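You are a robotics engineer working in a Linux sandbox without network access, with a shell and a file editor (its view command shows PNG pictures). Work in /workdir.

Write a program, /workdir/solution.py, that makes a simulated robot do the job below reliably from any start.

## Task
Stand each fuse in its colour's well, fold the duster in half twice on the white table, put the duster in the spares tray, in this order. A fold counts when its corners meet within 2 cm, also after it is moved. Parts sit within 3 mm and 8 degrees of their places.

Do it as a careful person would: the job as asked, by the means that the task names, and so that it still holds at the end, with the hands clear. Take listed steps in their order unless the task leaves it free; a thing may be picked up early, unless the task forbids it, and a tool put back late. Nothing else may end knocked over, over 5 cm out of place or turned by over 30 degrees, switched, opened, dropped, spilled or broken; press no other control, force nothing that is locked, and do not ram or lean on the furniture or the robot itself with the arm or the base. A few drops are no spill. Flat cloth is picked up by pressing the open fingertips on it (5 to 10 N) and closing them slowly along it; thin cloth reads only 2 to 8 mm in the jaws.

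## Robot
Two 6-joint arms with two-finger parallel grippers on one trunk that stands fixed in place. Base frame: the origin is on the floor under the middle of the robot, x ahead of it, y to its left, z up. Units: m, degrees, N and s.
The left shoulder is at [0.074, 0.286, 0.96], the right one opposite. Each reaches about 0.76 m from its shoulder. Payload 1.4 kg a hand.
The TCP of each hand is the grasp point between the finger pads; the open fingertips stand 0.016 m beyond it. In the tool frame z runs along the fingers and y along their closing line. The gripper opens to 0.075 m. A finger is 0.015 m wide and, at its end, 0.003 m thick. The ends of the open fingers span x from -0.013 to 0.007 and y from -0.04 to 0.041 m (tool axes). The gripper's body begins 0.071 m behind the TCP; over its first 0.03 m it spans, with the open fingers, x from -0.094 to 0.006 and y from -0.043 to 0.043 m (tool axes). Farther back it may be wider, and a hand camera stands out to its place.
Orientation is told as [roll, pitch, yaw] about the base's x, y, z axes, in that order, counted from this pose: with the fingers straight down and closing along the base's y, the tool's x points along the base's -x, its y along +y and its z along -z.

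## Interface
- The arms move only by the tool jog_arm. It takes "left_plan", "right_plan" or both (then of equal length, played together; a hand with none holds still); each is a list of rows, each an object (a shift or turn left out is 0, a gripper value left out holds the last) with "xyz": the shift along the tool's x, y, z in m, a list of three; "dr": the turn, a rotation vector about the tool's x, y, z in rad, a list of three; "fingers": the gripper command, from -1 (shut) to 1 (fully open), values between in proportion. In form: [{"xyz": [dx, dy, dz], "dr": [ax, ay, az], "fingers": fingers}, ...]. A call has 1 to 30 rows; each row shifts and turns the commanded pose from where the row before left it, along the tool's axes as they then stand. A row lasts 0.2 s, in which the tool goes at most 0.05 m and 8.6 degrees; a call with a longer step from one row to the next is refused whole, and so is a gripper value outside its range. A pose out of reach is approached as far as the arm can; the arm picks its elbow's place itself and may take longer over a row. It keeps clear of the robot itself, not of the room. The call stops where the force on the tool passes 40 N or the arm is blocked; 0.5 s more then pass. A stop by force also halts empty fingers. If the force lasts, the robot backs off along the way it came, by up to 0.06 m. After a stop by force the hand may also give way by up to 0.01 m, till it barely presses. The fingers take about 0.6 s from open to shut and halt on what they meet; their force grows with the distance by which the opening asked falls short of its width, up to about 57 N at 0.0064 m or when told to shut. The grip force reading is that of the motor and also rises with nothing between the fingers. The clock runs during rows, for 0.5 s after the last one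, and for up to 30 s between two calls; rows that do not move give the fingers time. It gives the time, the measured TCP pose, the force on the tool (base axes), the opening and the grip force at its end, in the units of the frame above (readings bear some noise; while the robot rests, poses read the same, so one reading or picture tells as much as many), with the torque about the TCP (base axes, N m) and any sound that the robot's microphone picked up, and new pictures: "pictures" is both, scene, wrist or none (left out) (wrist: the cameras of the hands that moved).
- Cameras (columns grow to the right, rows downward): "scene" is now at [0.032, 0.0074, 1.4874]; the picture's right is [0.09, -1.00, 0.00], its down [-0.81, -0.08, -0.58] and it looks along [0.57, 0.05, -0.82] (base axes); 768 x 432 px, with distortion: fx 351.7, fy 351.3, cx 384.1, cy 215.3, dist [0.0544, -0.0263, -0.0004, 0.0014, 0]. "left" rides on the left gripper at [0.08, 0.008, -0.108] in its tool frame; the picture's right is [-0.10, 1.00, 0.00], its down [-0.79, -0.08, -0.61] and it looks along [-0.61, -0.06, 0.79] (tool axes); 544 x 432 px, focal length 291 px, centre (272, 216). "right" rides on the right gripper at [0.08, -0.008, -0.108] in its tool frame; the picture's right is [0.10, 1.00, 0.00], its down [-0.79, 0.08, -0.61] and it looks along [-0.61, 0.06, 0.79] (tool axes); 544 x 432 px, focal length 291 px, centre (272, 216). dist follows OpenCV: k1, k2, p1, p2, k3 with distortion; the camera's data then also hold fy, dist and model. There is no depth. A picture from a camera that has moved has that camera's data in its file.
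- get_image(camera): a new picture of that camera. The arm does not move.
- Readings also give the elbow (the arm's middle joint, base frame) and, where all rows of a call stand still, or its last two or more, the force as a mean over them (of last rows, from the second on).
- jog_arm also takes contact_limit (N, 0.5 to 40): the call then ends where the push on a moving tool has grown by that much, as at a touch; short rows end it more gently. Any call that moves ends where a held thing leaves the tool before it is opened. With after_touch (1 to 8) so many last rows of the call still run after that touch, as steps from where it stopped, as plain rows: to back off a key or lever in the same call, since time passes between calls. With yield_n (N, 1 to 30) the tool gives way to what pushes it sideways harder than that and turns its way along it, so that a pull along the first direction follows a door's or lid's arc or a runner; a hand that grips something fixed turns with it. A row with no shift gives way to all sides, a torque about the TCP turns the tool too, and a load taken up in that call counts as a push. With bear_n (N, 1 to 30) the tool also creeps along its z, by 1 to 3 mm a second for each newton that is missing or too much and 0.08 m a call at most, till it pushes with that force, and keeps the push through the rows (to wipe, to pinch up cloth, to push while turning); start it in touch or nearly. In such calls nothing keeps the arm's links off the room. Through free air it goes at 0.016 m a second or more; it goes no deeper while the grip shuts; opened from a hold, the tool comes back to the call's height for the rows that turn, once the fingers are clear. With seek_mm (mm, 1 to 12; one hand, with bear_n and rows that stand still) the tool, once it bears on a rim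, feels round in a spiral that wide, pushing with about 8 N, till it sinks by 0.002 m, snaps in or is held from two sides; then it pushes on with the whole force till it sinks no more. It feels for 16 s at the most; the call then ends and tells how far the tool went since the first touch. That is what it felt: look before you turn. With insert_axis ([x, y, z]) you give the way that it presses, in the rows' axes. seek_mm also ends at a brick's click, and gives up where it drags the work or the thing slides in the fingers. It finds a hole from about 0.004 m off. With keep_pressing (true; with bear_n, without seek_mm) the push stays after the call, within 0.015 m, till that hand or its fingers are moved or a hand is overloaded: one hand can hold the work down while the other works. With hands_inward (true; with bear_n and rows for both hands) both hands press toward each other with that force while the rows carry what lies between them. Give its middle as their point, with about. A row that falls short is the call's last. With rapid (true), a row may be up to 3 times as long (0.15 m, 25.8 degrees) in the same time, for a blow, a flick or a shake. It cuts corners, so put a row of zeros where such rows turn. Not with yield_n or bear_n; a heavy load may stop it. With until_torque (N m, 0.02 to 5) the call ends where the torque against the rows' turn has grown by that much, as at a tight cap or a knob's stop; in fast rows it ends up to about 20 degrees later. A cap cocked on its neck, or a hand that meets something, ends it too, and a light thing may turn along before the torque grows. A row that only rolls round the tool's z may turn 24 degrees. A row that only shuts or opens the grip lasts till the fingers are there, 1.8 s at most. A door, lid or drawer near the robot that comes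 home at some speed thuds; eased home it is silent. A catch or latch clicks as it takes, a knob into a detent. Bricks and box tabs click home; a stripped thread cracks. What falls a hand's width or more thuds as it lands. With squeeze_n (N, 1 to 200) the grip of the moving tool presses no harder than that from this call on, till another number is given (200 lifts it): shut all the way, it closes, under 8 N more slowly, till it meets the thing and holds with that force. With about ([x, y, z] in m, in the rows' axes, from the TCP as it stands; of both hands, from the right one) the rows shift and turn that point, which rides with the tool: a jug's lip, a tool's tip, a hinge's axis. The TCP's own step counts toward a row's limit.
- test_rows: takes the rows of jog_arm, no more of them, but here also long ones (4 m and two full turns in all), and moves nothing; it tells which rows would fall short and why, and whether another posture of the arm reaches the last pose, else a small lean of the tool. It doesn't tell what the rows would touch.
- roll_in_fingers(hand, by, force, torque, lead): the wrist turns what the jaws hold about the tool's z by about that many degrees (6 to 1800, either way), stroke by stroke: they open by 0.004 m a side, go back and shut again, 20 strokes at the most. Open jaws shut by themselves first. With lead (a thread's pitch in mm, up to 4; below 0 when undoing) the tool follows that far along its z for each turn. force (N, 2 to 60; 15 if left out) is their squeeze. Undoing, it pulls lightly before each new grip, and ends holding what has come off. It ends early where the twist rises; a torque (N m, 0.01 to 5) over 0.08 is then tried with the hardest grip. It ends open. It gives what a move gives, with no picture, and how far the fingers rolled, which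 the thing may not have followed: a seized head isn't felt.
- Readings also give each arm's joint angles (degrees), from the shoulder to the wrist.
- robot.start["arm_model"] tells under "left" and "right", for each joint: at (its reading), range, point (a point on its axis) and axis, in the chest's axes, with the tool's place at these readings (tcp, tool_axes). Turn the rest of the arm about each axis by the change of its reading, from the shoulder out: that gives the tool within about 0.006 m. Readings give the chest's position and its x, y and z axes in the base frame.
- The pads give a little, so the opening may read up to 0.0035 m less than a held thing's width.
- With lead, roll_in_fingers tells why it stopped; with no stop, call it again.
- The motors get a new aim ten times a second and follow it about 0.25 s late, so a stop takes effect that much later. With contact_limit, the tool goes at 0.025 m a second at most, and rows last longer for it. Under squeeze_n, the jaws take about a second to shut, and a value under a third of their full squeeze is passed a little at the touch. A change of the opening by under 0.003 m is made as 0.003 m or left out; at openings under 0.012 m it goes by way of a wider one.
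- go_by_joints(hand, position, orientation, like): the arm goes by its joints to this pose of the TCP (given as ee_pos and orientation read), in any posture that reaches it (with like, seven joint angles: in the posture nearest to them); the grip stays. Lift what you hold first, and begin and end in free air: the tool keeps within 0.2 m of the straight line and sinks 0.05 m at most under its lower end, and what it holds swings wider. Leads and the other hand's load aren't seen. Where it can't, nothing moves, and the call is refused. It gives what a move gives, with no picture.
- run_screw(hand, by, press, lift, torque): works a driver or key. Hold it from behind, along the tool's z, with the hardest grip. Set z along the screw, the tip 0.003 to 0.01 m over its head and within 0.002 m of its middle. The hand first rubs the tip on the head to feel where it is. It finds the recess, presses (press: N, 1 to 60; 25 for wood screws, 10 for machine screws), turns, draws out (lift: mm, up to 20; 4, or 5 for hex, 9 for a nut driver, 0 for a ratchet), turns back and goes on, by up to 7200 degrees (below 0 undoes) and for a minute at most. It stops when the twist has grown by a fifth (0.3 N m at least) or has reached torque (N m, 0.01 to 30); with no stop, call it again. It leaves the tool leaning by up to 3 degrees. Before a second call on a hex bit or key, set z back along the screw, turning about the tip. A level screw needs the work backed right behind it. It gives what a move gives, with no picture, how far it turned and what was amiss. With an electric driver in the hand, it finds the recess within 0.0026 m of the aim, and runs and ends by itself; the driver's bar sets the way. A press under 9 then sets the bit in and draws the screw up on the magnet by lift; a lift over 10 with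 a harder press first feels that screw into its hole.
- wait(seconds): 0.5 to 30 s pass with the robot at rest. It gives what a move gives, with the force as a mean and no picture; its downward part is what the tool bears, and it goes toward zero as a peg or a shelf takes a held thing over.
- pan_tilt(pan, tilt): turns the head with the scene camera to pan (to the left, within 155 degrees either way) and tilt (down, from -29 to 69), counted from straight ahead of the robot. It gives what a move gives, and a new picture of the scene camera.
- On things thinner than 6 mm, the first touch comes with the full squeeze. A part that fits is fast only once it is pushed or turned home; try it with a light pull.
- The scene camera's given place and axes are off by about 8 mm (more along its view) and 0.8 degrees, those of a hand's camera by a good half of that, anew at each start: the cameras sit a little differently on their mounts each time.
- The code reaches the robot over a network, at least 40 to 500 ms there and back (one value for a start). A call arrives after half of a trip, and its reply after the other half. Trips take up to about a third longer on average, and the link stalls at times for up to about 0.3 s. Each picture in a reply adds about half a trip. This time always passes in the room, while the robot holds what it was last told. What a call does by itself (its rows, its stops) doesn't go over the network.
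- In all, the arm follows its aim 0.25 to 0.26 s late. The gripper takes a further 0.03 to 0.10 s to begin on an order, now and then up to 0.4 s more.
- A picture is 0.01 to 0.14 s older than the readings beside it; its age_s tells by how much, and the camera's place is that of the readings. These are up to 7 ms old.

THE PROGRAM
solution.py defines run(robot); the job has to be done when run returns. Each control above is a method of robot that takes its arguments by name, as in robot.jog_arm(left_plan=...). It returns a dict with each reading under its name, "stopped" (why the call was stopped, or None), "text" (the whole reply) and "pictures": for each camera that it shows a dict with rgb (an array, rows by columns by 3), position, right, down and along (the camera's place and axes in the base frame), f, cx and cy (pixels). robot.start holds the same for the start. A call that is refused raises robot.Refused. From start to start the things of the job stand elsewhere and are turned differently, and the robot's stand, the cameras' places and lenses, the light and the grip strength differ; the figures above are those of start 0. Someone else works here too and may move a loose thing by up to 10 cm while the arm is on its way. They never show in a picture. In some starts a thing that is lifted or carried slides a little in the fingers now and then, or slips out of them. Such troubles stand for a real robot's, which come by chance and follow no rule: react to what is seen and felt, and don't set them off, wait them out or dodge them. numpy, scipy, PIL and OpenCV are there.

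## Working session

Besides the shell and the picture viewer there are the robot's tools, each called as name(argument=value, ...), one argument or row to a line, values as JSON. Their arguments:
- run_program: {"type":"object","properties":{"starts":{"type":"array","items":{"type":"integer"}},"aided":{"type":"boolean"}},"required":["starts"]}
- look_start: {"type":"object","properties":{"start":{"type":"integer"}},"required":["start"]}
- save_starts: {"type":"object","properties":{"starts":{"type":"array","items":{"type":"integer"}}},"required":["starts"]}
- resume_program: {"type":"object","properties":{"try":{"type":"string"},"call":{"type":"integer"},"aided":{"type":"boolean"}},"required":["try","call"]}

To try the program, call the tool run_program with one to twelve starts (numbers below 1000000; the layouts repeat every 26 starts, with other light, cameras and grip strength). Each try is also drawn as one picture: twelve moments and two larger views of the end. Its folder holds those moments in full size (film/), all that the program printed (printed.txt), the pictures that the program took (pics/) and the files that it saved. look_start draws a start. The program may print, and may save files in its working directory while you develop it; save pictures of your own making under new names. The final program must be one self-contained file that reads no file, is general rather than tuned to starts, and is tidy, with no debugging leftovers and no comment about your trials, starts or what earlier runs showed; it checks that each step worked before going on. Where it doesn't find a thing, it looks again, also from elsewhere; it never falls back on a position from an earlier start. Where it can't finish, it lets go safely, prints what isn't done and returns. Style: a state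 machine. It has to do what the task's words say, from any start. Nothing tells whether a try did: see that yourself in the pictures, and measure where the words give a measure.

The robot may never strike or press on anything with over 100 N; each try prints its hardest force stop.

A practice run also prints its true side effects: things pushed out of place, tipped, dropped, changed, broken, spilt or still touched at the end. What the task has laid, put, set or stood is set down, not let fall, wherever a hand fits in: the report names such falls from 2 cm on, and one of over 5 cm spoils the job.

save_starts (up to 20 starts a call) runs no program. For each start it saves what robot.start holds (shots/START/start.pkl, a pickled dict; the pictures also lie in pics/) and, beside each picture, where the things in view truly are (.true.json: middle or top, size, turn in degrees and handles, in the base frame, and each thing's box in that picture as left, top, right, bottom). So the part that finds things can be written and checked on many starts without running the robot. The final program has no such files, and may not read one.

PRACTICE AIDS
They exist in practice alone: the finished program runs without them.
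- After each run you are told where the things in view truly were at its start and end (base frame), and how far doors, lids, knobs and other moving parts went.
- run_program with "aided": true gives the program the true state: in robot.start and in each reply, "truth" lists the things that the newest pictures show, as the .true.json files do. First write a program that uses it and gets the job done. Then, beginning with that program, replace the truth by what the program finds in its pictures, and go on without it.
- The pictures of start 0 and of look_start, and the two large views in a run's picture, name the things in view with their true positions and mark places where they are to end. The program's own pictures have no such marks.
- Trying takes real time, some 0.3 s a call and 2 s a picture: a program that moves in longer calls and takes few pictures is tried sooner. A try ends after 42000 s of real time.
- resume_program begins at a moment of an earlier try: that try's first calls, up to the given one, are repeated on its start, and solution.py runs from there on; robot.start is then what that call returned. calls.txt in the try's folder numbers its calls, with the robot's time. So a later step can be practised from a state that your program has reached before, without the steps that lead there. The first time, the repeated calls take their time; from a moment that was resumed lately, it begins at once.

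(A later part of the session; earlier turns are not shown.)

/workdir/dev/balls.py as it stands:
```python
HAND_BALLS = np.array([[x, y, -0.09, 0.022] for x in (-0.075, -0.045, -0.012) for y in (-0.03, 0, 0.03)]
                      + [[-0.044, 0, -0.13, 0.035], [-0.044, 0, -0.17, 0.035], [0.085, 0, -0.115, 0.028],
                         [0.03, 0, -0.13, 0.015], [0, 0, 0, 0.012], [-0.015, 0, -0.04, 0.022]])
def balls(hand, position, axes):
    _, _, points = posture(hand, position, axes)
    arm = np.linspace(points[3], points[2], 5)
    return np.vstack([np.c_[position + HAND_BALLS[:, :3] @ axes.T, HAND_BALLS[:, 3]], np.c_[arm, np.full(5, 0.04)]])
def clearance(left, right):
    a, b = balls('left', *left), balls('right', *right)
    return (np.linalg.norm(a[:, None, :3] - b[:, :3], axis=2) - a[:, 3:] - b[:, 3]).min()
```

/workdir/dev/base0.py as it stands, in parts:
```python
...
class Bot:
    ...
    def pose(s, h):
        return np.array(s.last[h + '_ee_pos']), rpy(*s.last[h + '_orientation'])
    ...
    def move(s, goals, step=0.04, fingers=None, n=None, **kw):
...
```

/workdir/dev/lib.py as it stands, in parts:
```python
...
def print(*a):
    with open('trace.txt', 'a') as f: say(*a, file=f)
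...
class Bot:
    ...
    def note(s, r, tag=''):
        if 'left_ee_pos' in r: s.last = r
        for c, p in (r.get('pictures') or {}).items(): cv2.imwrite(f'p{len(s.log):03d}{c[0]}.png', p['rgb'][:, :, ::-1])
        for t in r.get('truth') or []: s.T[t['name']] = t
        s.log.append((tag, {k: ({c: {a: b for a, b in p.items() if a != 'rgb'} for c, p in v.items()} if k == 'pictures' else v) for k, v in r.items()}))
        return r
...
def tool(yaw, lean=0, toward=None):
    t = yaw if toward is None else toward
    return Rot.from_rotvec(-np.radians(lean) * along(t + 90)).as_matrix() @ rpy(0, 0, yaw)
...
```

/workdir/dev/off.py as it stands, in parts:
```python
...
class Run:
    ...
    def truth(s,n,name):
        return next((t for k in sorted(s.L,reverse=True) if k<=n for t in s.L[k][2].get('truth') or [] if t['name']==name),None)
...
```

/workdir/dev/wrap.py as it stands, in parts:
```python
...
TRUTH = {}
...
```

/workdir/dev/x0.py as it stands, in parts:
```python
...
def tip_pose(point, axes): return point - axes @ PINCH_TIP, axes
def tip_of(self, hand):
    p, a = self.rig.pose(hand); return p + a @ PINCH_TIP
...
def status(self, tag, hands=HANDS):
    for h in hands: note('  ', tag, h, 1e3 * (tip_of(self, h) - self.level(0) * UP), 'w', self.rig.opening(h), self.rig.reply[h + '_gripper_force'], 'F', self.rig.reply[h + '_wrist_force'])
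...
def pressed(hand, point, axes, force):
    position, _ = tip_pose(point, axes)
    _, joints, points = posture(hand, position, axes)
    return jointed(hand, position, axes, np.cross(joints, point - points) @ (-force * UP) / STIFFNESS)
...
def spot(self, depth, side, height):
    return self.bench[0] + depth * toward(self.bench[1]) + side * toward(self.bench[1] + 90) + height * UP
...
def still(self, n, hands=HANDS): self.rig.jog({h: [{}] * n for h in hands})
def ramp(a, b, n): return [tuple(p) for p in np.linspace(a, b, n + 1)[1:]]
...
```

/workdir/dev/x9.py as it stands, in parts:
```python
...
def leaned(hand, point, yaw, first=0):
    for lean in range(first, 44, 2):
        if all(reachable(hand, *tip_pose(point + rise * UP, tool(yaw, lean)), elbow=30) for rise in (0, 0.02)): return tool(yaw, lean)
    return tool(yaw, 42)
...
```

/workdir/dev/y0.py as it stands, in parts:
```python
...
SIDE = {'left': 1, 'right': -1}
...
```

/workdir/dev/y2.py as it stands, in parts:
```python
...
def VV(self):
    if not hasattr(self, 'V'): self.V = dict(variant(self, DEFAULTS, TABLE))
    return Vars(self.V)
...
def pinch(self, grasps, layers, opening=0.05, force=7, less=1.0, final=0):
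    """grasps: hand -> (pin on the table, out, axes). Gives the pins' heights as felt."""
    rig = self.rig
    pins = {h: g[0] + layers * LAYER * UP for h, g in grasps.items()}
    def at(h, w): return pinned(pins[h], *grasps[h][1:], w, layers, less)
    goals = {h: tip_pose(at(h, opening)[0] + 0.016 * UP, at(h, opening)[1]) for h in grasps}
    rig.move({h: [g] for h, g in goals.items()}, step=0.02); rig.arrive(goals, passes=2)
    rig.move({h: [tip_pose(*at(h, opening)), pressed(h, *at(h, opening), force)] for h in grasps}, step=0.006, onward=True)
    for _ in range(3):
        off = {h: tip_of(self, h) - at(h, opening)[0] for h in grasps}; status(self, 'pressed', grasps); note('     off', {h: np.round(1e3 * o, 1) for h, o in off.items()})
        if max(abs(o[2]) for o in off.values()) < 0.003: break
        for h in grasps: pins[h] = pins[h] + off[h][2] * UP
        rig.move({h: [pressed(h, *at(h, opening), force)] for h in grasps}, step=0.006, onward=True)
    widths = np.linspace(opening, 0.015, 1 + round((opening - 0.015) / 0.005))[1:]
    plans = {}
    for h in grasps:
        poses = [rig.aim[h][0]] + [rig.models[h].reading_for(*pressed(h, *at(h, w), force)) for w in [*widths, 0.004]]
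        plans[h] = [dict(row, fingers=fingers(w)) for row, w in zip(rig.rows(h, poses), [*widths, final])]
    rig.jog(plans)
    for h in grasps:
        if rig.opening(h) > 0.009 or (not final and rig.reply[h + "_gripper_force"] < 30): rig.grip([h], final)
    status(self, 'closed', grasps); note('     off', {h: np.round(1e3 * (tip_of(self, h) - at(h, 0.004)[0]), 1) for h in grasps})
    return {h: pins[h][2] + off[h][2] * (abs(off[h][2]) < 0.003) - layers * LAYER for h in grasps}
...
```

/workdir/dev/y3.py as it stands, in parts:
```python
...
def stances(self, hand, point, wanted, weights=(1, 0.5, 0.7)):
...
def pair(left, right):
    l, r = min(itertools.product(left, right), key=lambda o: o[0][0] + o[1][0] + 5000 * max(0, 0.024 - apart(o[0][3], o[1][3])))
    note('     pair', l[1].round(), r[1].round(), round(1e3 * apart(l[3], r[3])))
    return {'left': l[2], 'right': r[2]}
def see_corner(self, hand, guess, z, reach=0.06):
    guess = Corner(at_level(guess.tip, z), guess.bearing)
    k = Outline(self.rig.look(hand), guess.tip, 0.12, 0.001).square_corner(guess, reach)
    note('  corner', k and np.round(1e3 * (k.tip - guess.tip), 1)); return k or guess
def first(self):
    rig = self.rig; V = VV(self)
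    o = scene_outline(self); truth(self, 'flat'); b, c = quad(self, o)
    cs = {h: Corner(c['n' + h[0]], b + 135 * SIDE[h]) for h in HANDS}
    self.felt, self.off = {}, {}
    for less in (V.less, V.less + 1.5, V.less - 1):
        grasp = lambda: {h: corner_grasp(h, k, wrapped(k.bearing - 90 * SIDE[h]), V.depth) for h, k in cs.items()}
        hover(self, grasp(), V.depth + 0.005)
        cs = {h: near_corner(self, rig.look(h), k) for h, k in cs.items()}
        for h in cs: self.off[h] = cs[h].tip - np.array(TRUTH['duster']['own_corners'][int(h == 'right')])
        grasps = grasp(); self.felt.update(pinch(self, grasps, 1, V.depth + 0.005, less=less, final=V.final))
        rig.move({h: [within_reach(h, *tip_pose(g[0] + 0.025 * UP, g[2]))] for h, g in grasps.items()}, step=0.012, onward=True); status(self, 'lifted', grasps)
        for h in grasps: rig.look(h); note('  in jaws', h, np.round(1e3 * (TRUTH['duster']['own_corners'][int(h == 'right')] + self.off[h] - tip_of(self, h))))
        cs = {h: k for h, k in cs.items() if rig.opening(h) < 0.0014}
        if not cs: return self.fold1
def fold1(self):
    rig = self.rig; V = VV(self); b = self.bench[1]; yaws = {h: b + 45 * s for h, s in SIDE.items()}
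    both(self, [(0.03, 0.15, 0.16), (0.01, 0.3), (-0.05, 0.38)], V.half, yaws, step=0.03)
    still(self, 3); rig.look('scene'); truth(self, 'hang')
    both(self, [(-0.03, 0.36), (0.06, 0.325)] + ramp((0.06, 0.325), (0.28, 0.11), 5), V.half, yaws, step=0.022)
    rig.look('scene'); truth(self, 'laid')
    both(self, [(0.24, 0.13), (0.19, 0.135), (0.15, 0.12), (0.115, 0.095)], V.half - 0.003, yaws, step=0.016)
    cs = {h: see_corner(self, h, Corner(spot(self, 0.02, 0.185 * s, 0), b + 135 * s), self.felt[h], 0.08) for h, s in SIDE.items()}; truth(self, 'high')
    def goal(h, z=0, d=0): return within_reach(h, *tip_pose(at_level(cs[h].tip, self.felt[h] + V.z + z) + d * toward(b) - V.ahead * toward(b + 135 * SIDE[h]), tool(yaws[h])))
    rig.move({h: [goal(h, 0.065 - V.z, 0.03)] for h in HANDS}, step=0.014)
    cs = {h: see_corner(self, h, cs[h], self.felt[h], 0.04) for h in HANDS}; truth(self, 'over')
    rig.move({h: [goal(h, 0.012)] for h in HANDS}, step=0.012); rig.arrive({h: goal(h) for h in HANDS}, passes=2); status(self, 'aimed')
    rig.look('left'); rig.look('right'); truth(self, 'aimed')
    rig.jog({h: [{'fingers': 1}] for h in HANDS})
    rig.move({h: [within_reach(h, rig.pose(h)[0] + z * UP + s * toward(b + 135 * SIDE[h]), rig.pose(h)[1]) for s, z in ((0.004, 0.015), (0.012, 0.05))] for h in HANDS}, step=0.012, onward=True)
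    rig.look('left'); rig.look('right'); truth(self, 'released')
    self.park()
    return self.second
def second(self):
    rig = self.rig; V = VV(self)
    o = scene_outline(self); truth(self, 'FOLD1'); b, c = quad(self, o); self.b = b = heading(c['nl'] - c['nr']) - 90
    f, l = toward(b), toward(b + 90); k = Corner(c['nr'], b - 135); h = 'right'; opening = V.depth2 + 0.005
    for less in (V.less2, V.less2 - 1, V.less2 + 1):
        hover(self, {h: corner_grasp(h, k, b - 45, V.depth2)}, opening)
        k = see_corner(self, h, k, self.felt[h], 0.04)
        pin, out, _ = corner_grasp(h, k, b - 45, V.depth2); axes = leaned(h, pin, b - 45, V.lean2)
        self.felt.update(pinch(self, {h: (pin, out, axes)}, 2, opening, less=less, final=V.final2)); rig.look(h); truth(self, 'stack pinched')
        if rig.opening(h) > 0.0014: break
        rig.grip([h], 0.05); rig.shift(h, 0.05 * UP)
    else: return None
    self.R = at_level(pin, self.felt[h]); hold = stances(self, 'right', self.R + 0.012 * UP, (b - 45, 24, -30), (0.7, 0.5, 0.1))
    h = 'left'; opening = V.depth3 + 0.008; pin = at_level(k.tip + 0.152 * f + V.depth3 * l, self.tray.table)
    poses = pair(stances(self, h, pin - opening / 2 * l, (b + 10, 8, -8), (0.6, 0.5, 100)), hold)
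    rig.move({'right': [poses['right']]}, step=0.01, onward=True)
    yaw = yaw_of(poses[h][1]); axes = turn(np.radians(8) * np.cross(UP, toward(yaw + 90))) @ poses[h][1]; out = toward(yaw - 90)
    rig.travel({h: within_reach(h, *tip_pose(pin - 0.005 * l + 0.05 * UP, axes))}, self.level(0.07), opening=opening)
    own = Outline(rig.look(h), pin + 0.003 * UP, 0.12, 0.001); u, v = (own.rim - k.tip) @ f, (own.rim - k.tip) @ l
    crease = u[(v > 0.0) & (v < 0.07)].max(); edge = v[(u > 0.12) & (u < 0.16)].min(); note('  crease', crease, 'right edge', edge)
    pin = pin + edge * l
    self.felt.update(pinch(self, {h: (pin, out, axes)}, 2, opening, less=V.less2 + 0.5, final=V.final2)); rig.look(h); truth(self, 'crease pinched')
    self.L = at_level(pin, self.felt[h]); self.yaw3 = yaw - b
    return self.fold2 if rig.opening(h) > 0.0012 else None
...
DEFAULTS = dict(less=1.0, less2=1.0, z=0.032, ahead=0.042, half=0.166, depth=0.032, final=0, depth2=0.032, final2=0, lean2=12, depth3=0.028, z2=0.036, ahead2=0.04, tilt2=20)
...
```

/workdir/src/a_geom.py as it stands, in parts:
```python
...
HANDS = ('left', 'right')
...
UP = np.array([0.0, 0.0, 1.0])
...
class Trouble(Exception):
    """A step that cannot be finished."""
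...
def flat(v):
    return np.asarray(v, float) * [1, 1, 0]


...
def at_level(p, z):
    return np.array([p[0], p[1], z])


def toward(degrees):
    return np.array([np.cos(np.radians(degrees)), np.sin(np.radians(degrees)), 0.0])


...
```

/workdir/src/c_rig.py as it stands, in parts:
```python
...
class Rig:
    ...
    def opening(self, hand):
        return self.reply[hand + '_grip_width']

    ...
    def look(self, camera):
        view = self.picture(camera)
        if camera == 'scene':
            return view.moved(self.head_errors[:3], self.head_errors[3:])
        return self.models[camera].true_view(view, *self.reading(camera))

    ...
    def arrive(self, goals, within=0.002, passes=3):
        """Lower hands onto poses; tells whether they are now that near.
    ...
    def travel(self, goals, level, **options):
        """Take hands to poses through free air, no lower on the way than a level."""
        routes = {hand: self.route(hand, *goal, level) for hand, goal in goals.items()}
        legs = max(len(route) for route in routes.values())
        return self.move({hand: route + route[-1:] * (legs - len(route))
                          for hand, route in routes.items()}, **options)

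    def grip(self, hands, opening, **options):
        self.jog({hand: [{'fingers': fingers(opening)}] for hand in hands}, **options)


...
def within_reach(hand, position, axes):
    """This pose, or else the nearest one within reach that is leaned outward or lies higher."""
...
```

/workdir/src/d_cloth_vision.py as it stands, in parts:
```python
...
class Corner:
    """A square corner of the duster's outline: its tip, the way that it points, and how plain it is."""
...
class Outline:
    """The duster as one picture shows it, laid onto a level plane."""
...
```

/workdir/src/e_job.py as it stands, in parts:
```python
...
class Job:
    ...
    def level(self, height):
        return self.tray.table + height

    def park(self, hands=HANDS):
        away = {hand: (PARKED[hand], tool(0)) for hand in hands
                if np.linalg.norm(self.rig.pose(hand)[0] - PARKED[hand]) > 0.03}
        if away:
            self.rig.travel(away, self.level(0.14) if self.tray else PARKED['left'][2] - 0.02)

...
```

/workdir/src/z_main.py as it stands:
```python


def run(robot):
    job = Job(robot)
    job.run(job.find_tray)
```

```bash
cd /workdir; cat > dev/sum.py <<'E'
"""sum.py RUN : one compact line per start"""
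import sys,re,glob
for d in sorted(glob.glob(f'/workdir/runs/{sys.argv[1]}_*'),key=lambda d:(int(d.split('start')[1])%int(sys.argv[2]),d)):
    out=[]; on=False
    for l in open(d+'/trace.txt'):
        m=re.match(r'#\d+ t=\d+ (\w+)',l)
        if m:
            on=on or m[1]==(sys.argv[3] if len(sys.argv)>3 else 'first')
            if on: out.append('|'+m[1])
        if not on: continue
        if l.startswith('   closed'): out+=[h[0].upper()+w for h,w in re.findall(r'\((\w+), \[.*?w, ([-\d.]+)',l)]
        if 'in jaws' in l: out.append('j'+l.split()[-1][:-1])
        if 'corner None' in l or 'corner not' in l: out.append('?')
        if ' ! ' in l: out.append('!'+l.split(' ! ')[1][:28].strip())
        m=re.match(r'TRUTH (FOLD1|FOLD2|up|END).*3-0 (\[.*?\]) 2-1 (\[.*?\]) 0-1 (\[.*?\]) spread (\d+)',l)
        if m: out+= [m[2],m[3]] if m[1]=='FOLD1' else ['up'+m[3]] if m[1]=='up' else [m[2],m[3],m[4],'S='+m[5]]
    print(d.split('start')[1],' '.join(out))
E
python dev/sum.py 035 4
```

```text
56 |first L0 R1.6 !stopped in row 4 (left hand) j-14 j10 L0 R1.6 j-25 j5 L1.8 R1.6 j-3 j6 |fold1 ? ? |second [-11 10 -17] [-15 -18 -9] R0 R1.8 !left hand out of reach, appr L2.6 |fold2 up[75 -55 -146] !right hand out of reach, app !right hand out of reach, app !stops so far: 1 stopped in r !stops so far: 1 !right hand out of reach, app !stops so far: 1 !stops so far: 1 |third [-4 2 -6] [76 -150 9] [-17 9 -4] S=189
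64 |first L1.7 R1.4 j-3 j9 |fold1 ? ? ? |second [-42 -7 -11] [-22 -24 -8] R1.8 !left hand out of reach, appr L3 |fold2 up[-15 -8 0] |third [-42 -16 -3] [-190 119 9] [-148 136 -3] S=225
84 |first L0 R1.5 j-25 j8 L0 j-24 ? L0 j-23
53 |first L1.5 R1.8 j-0 j10 |fold1 ? ? |second [-33 13 -35] [-7 -14 -8] R1.5 !left hand out of reach, appr !left hand out of reach, appr !left hand out of reach, appr !left hand out of reach, appr !left hand out of reach, appr !right hand out of reach, app
57 |first L1.7 R1.7 j-1 j16 |fold1 ? ? |second [-3 5 -12] [-14 -10 -9] R1.3 R1.3 R1.7 !left hand out of reach, appr !left hand out of reach, appr !left hand out of reach, appr !left hand out of reach, appr !left hand out of reach, appr !right hand out of reach, app
61 |first L1.7 R1.9 j1 j15 |fold1 ? |second [1 -5 -5] [-2 -13 -10] R1.7 L3.8 |fold2 up[112 -55 -171] |third [0 -6 -7] [57 -179 14] [-23 -39 5] S=188
58 |first L0 R1.4 j-18 j7 L1.7 R1.7 j-4 j11 |fold1 ? ? |second [-40 16 -47] [-8 -13 -7] R2 !stopped in row 5 (left hand) L2.4 |fold2 up[-32 -17 3] !stops so far: 1 stopped in r !stops so far: 2 stopped in r !stops so far: 2 !right hand out of reach, app !stops so far: 2 !stops so far: 2 |third [-37 29 -31] [-36 2 0] [-113 96 29] S=195
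66 |first L0 R1.4 j-21 j7 L0 j-29 ? L1.7 j1 |fold1 ? ? ? |second [-33 29 -43] [-40 -4 -8] R1.9 !left hand out of reach, appr !left hand out of reach, appr !left hand out of reach, appr !left hand out of reach, appr !left hand out of reach, appr !right hand out of reach, app
70 |first L0 R1.6 j-20 j4 L0 j-24 L1.6 j-0 |fold1 ? |second [-29 20 -40] [-10 -20 -8] R2 !right hand out of reach, app L2.9 |fold2 !stopped in row 10 (left hand up[-4 -15 -10] ? !left hand out of reach, appr ? !right hand out of reach, app !the right forearm leant on s !right hand out of reach, app !the left upper arm leant on !right hand out of reach, app |third [-34 18 -41] [-15 -31 -6] [-30 159 19] S=214
55 |first L1.3 R1.8 j11 j17 L0 j-24 L1.8 j16 |fold1 |second [-3 -1 -1] [-6 -11 -10] R2.1 !stopped in row 5 (left hand) L2.9 |fold2 up[104 -71 -166] !left hand out of reach, appr |third [-3 -2 -4] [89 -210 5] [-28 -21 -5] S=228
63 |first L1.7 R2 j-4 j17 |fold1 ? ? |second [-20 -17 -10] [-1 -14 -9] R3.1 !stopped in row 5 (left hand) L2.4 |fold2 !stopped in row 8 (right hand up[-20 -28 -70] ? ? |third [-17 -16 -10] [130 -196 -3] [-26 85 7] S=322
71 |first L1.5 R1.9 j-1 j18 |fold1 !right hand out of reach, app ? |second [1 3 -19] [-12 -7 -10] !stopped in row 5 (right hand R3 !stopped in row 5 (left hand) L2.3 |fold2 !stopped in row 3 (left hand) up[4 6 -7] ? ? |third [1 1 -12] [-2 -18 4] [-39 59 10] S=86
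```

```bash
cd /workdir && awk '/ second$/{p=1} p' runs/035_start57/trace.txt | grep -v "pic\|TRUTH\|off" | tail -18 | cut -c1-260; python dev/at.py 035 'TRUTH released' -4,-2 6 0.8 110,60,430,330 53 58 66 70 64 61
```

```text
   closed (right, [317.8 -15.4 0.2], w, 1.3, Fz, 10.1, tilt, 14.8)
  lean right -47 0
  corner [-5.6 -5.3 0]
  lean right -47 0
  lean right -47 12
   arrive {right: [-0.6895 -1.3792 0.5396]} ([0.3 0.1 -0.3])
   pressed (right, [300.9 -32.9 -0.2], w, 36.6, Fz, 8.6, tilt, 3.1)
   closed (right, [312.1 -21 1], w, 1.7, Fz, 9.4, tilt, 14.7)
     pair [23 24 -8] [-47 32 -20] 25
  #108 ! left hand out of reach, approached as far as the arm can: row 13 (row 13: the arm would meet the other arm; short by 0.014 m and 1.0 degrees)
  crease 0.182 right edge -0.01084
  #110 ! left hand out of reach, approached as far as the arm can: row 1 (row 1: the arm would meet the other arm; short by 0.02 m and 1.0 degrees)
  #111 ! left hand out of reach, approached as far as the arm can: row 1 (row 1: the arm would meet the other arm; short by 0.007 m and 1.0 degrees)
  #112 ! left hand out of reach, approached as far as the arm can: row 1 (row 1: the arm would meet the other arm; short by 0.011 m and 1.0 degrees)
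   pressed (left, [396.7 125.8 99.4], w, 35.6, Fz, 0.6, tilt, 0.9)
  #113 ! left hand out of reach, approached as far as the arm can: row 1 (row 1: the arm would meet the other arm; short by 0.007 m and 1.0 degrees)
   pressed (left, [396.7 125.8 99.4], w, 35.6, Fz, -0.5, tilt, 0.9)
  #118 ! right hand out of reach, approached as far as the arm can: row 1 (row 1: the arm would meet the other arm; short by 0.034 m and 1.0 degrees)
(432, 1536, 3)
```

View /tmp/a.png

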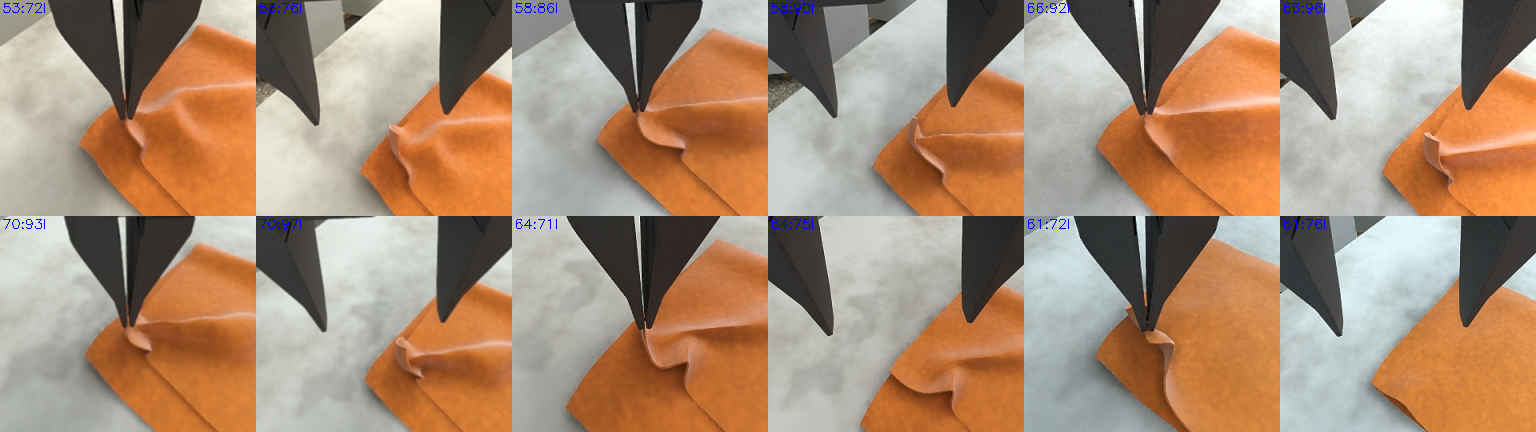

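```bash
cd /workdir
python - <<'E'
s=open('dev/y3.py').read()
s=s.replace("90 * SIDE[h]), V.depth) for h, k","90 * SIDE[h]), V.depth - V.shallow * (h == 'right')) for h, k")
s=s.replace("""    rig.look('left'); rig.look('right'); truth(self, 'released')
    self.park()
    return self.second""","""    rig.look('left'); rig.look('right'); truth(self, 'released')
    return self.dress""")
s=s.replace("    self.R = at_level(pin, self.felt[h]); hold","    self.R = at_level(pin, self.felt[h]); self.k = k\n    if V.hang: return self.tube\n    hold")
s=s.replace("    rig.travel({h: within_reach(h, *tip_pose(pin - 0.005 * l + 0.05 * UP, axes))}, self.level(0.07), opening=opening)",
"    rig.travel({h: within_reach(h, *tip_pose(pin + 0.25 * l + 0.04 * f + 0.07 * UP, axes))}, self.level(0.1), opening=opening)\n    if not rig.move({h: [within_reach(h, *tip_pose(pin + s * l + d * f + 0.04 * UP, axes)) for s, d in ((0.08, 0.03), (-0.015, 0.005))]}): return None")
s=s.replace("cs = {h: see_corner(self, h, Corner(spot(self, 0.02,","cs = {h: see_corner(self, h, Corner(spot(self, 0.0,").replace("(0.115, 0.095)]","(0.1, 0.085)]").replace("(-0.05, 0.38)]","(-0.04, 0.38)]").replace("[(-0.03, 0.36), (0.06, 0.325)] + ramp((0.06, 0.325), (0.28, 0.11), 5)","[(-0.02, 0.36), (0.07, 0.325)] + ramp((0.07, 0.325), (0.29, 0.11), 5)")
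open('dev/y3.py','w').write(s)
s=open('dev/y2.py').read()
s=s.replace("    rig.move({h: [g] for h, g in goals.items()}, step=0.02); rig.arrive(goals, passes=2)","    if not rig.move({h: [g] for h, g in goals.items()}, step=0.02): raise Trouble('blocked')\n    rig.arrive(goals, passes=2)")
open('dev/y2.py','w').write(s)
E
cat > dev/y4.py <<'E'
def own(k): return np.array(TRUTH['duster']['own_corners'][k])
def dress(self):
    rig = self.rig; V = VV(self); b = self.bench[1]; top, low = dict(left=0, right=1), dict(left=3, right=2)
    axes = {h: tool(b + 45 * SIDE[h]) for h in HANDS}
    def at(h, depth): return at_level(own(top[h]) + self.off[h] - depth * toward(b + 135 * SIDE[h]), self.felt[h] + 0.004)
    def press(depth, force):
        pts = {h: at(h, depth) for h in HANDS}
        rig.move({h: [tip_pose(p + 0.025 * UP, axes[h])] for h, p in pts.items()}, step=0.02, opening=0.0); rig.arrive({h: tip_pose(p + 0.018 * UP, axes[h]) for h, p in pts.items()}, passes=1)
        rig.move({h: [tip_pose(p, axes[h]), pressed(h, p, axes[h], force)] for h, p in pts.items()}, step=0.008, onward=True)
    def lift(tag):
        rig.move({h: [rig.pose(h), (rig.pose(h)[0] + 0.04 * UP, axes[h])] for h in HANDS}, step=0.012, onward=True); rig.look('left'); rig.look('right'); truth(self, tag)
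    press(V.dab, 7); lift('dab')
    press(0.04, V.nudge); err = {h: flat(own(low[h]) - own(top[h])) for h in HANDS}; goal = {h: rig.pose(h)[0] + err[h] for h in HANDS}
    for _ in range(4):
        miss = {h: flat(goal[h] - rig.pose(h)[0]) for h in HANDS}; note('   nudge', {h: np.round(1e3 * m[:2], 1) for h, m in miss.items()})
        miss = {h: m for h, m in miss.items() if np.linalg.norm(m) > 0.002}
        if not miss: break
        rig.move({h: [(rig.pose(h)[0] + m, rig.pose(h)[1])] for h, m in miss.items()}, step=0.006)
    lift('nudged'); self.park()
    return self.second
def tube(self):
    rig = self.rig; V = VV(self); b, k = self.b, self.k; f, l = toward(b), toward(b + 90)
    rig.move({'right': [tip_pose(self.R + 0.008 * UP, tool(b - 45, 24, b + 45))]}, step=0.01, onward=True)
    h = 'left'; pin = at_level(k.tip, self.tray.table) + 0.15 * f + 0.025 * l; axes = leaned(h, pin + 0.03 * f, b - 90, 34)
    rig.travel({h: within_reach(h, *tip_pose(pin + 0.03 * f + 0.05 * l + 0.06 * UP, axes))}, self.level(0.1), opening=0.05)
    o = Outline(rig.look(h), pin, 0.12, 0.001); u, v = (o.rim - k.tip) @ f, (o.rim - k.tip) @ l
    crease = u[(v > 0.02) & (v < 0.07)].max(); pin = pin + (crease - 0.03 - 0.15) * f - 0.005 * l
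    self.felt.update(pinch(self, {h: (pin, f, axes)}, 2, force=5, less=2)); rig.look(h); truth(self, 'crease pinched'); self.L = at_level(tip_of(self, h), self.felt[h])
    return self.hang2 if rig.opening(h) > 0.0012 else None
def hang2(self):
    rig = self.rig; V = VV(self); b = self.b; f, l = toward(b), toward(b + 90)
    def poses(s, z, left, right, d=0):
        return pair(*[stances(self, h, p + s * l + z * UP + d * f, np.add(w, [b, 0, 0])) for h, p, w in (('left', self.L, left), ('right', self.R, right))])
    def go(path, **kw):
        ps = [poses(*p) for p in path]; rig.move({h: [p[h] for p in ps] for h in HANDS}, **kw); status(self, 'moved')
    L0, R0, L1, R1 = (-90, 34, 10), (-45, 0, -24), (-90, 56, 0), (-20, 24, -24)
    go([(0, 0.03, L0, R0), (0.02, 0.12, (-90, 45, 5), (-35, 12, -24)), (0.02, 0.25, L1, R1), (-0.03, 0.375, L1, R1)], step=0.022, onward=True)
    still(self, 3); rig.look('scene'); truth(self, 'up')
    go([(-0.02, 0.355, L1, R1), (0.07, 0.315, L1, R1), (0.17, 0.22, L1, R1), (0.26, 0.145, L1, R1)], step=0.018); rig.look('scene'); truth(self, 'laid')
    k = Corner(self.R - 0.0 * l - 0.03 * f, b - 135); h = 'right'
    go([(0.19, 0.145, (-90, 50, 5), (-30, 16, -24)), (0.14, 0.12, (-90, 42, 10), (-45, 0, -20)), (0.1, 0.085, (-90, 42, 10), (-45, 0, -10))], step=0.014)
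    k = see_corner(self, h, k, self.felt[h] + 0.002, 0.08); truth(self, 'high')
    goal = k.tip - V.ahead2 * toward(b - 135) - self.R
    go([(goal @ l + 0.03, 0.065, L0, R0, goal @ f)], step=0.014)
    k = see_corner(self, h, k, self.felt[h] + 0.002, 0.04); rig.look('left'); truth(self, 'over')
    goal = k.tip - V.ahead2 * toward(b - 135) - self.R
    go([(goal @ l, V.z2 + 0.012, L0, R0, goal @ f)], step=0.012)
    rig.arrive(poses(goal @ l, V.z2, L0, R0, goal @ f), passes=2); status(self, 'aimed'); rig.look('left'); rig.look('right'); truth(self, 'aimed')
    rig.grip(HANDS, 0.06)
    rig.move({h: [within_reach(h, rig.pose(h)[0] + 0.05 * UP + 0.02 * SIDE[h] * l, rig.pose(h)[1])] for h in HANDS}, step=0.012, onward=True)
    rig.look('left'); rig.look('right'); truth(self, 'released'); self.park()
    return self.third
for f in (dress, tube, hang2): setattr(Job, f.__name__, f)
DEFAULTS.update(depth=0.045, shallow=0.011, z=0.028, ahead=0.036, depth2=0.047, depth3=0.045, dab=0.008, nudge=3)
TABLE = [dict(), dict(hang=True), dict(depth2=0.06, nudge=5, lean2=0), dict(hang=True, depth2=0.06, nudge=5, lean2=0)]
E
python dev/build.py extra=ytr,y0,balls,y2,y3,y4 && for s in 1 4; do python dev/mock.py $s c; grep "variant\|pair\|OUT\|Trace\|Error\|corner N" /tmp/mock/trace.txt | tr '\n' ' ' | tr -s ' '; grep -c unreach /tmp/mock/trace.txt; done
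```

```text
1751 lines
Not done: stand the fuses in their wells; fold the duster twice; put the duster in the tray
time 4.562467575073242
variant 1 {hang: True} corner None corner None pair [-90 34 10] [-45 0 -24] 45 pair [-90 45 5] [-35 12 -24] 46 pair [-90 56 0] [-20 24 -24] 53 pair [-90 64 0] [-20 24 -24] 65 pair [-90 64 0] [-20 24 -24] 65 pair [-90 56 0] [-20 24 -24] 53 pair [-90 56 0] [-20 24 -24] 53 pair [-90 56 0] [-20 24 -34] 73 pair [-90 50 5] [-30 16 -24] 51 pair [-90 42 10] [-45 0 -20] 48 pair [-90 42 10] [-45 0 -10] 30 pair [-90 34 10] [-45 0 -24] 45 pair [-90 34 10] [-45 0 -24] 45 pair [-90 34 10] [-45 0 -24] 45 95
Not done: stand the fuses in their wells; fold the duster twice; put the duster in the tray
time 4.1242897510528564
variant 4 {} corner None corner None pair [-5 8 -8] [-45 24 -60] 39 pair [-5 10 15] [-40 24 -30] 26 pair [0 0 35] [-20 28 -15] 45 pair [0 0 40] [0 30 0] 24 pair [0 0 40] [0 30 0] 24 pair [0 0 40] [20 32 0] 29 pair [-5 0 40] [45 24 0] 31 pair [-10 0 40] [45 26 10] 43 pair [5 0 30] [45 40 20] 32 pair [5 0 30] [45 40 20] 32 95
```

```bash
cd /workdir && ls && ls dev src && wc -l src/*.py dev/y*.py dev/balls.py
```

```text
dev
pics
runs
shots
solution.py
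src
start0
dev:
at.py
balls.py
base0.py
build.py
cal1.py
cal2.py
cal3.py
cal4.py
calls.py
cmp.sh
e1.py
e2.py
e3.py
e4.py
e5.py
grid.py
lib.py
mock.py
mos.py
off.py
show.sh
sum.py
t1.py
t2.py
t3.py
t4.py
t5.py
t6.py
t7.py
t8.py
t_held.py
trays.pkl
wrap.py
x0.py
x1.py
x10.py
x2.py
x3.py
x4.py
x5.py
x6.py
x7.py
x8.py
x9.py
y0.py
y1.py
y2.py
y3.py
y4.py
ytr.py

src:
a_geom.py
b_vision.py
c_rig.py
d_cloth_vision.py
e_job.py
f_cloth_job.py
z_main.py
   233 src/a_geom.py
   302 src/b_vision.py
   246 src/c_rig.py
    73 src/d_cloth_vision.py
   316 src/e_job.py
     5 src/f_cloth_job.py
     5 src/z_main.py
   174 dev/y0.py
    36 dev/y1.py
   164 dev/y2.py
   103 dev/y3.py
    55 dev/y4.py
     1 dev/ytr.py
    10 dev/balls.py
  1723 total
```

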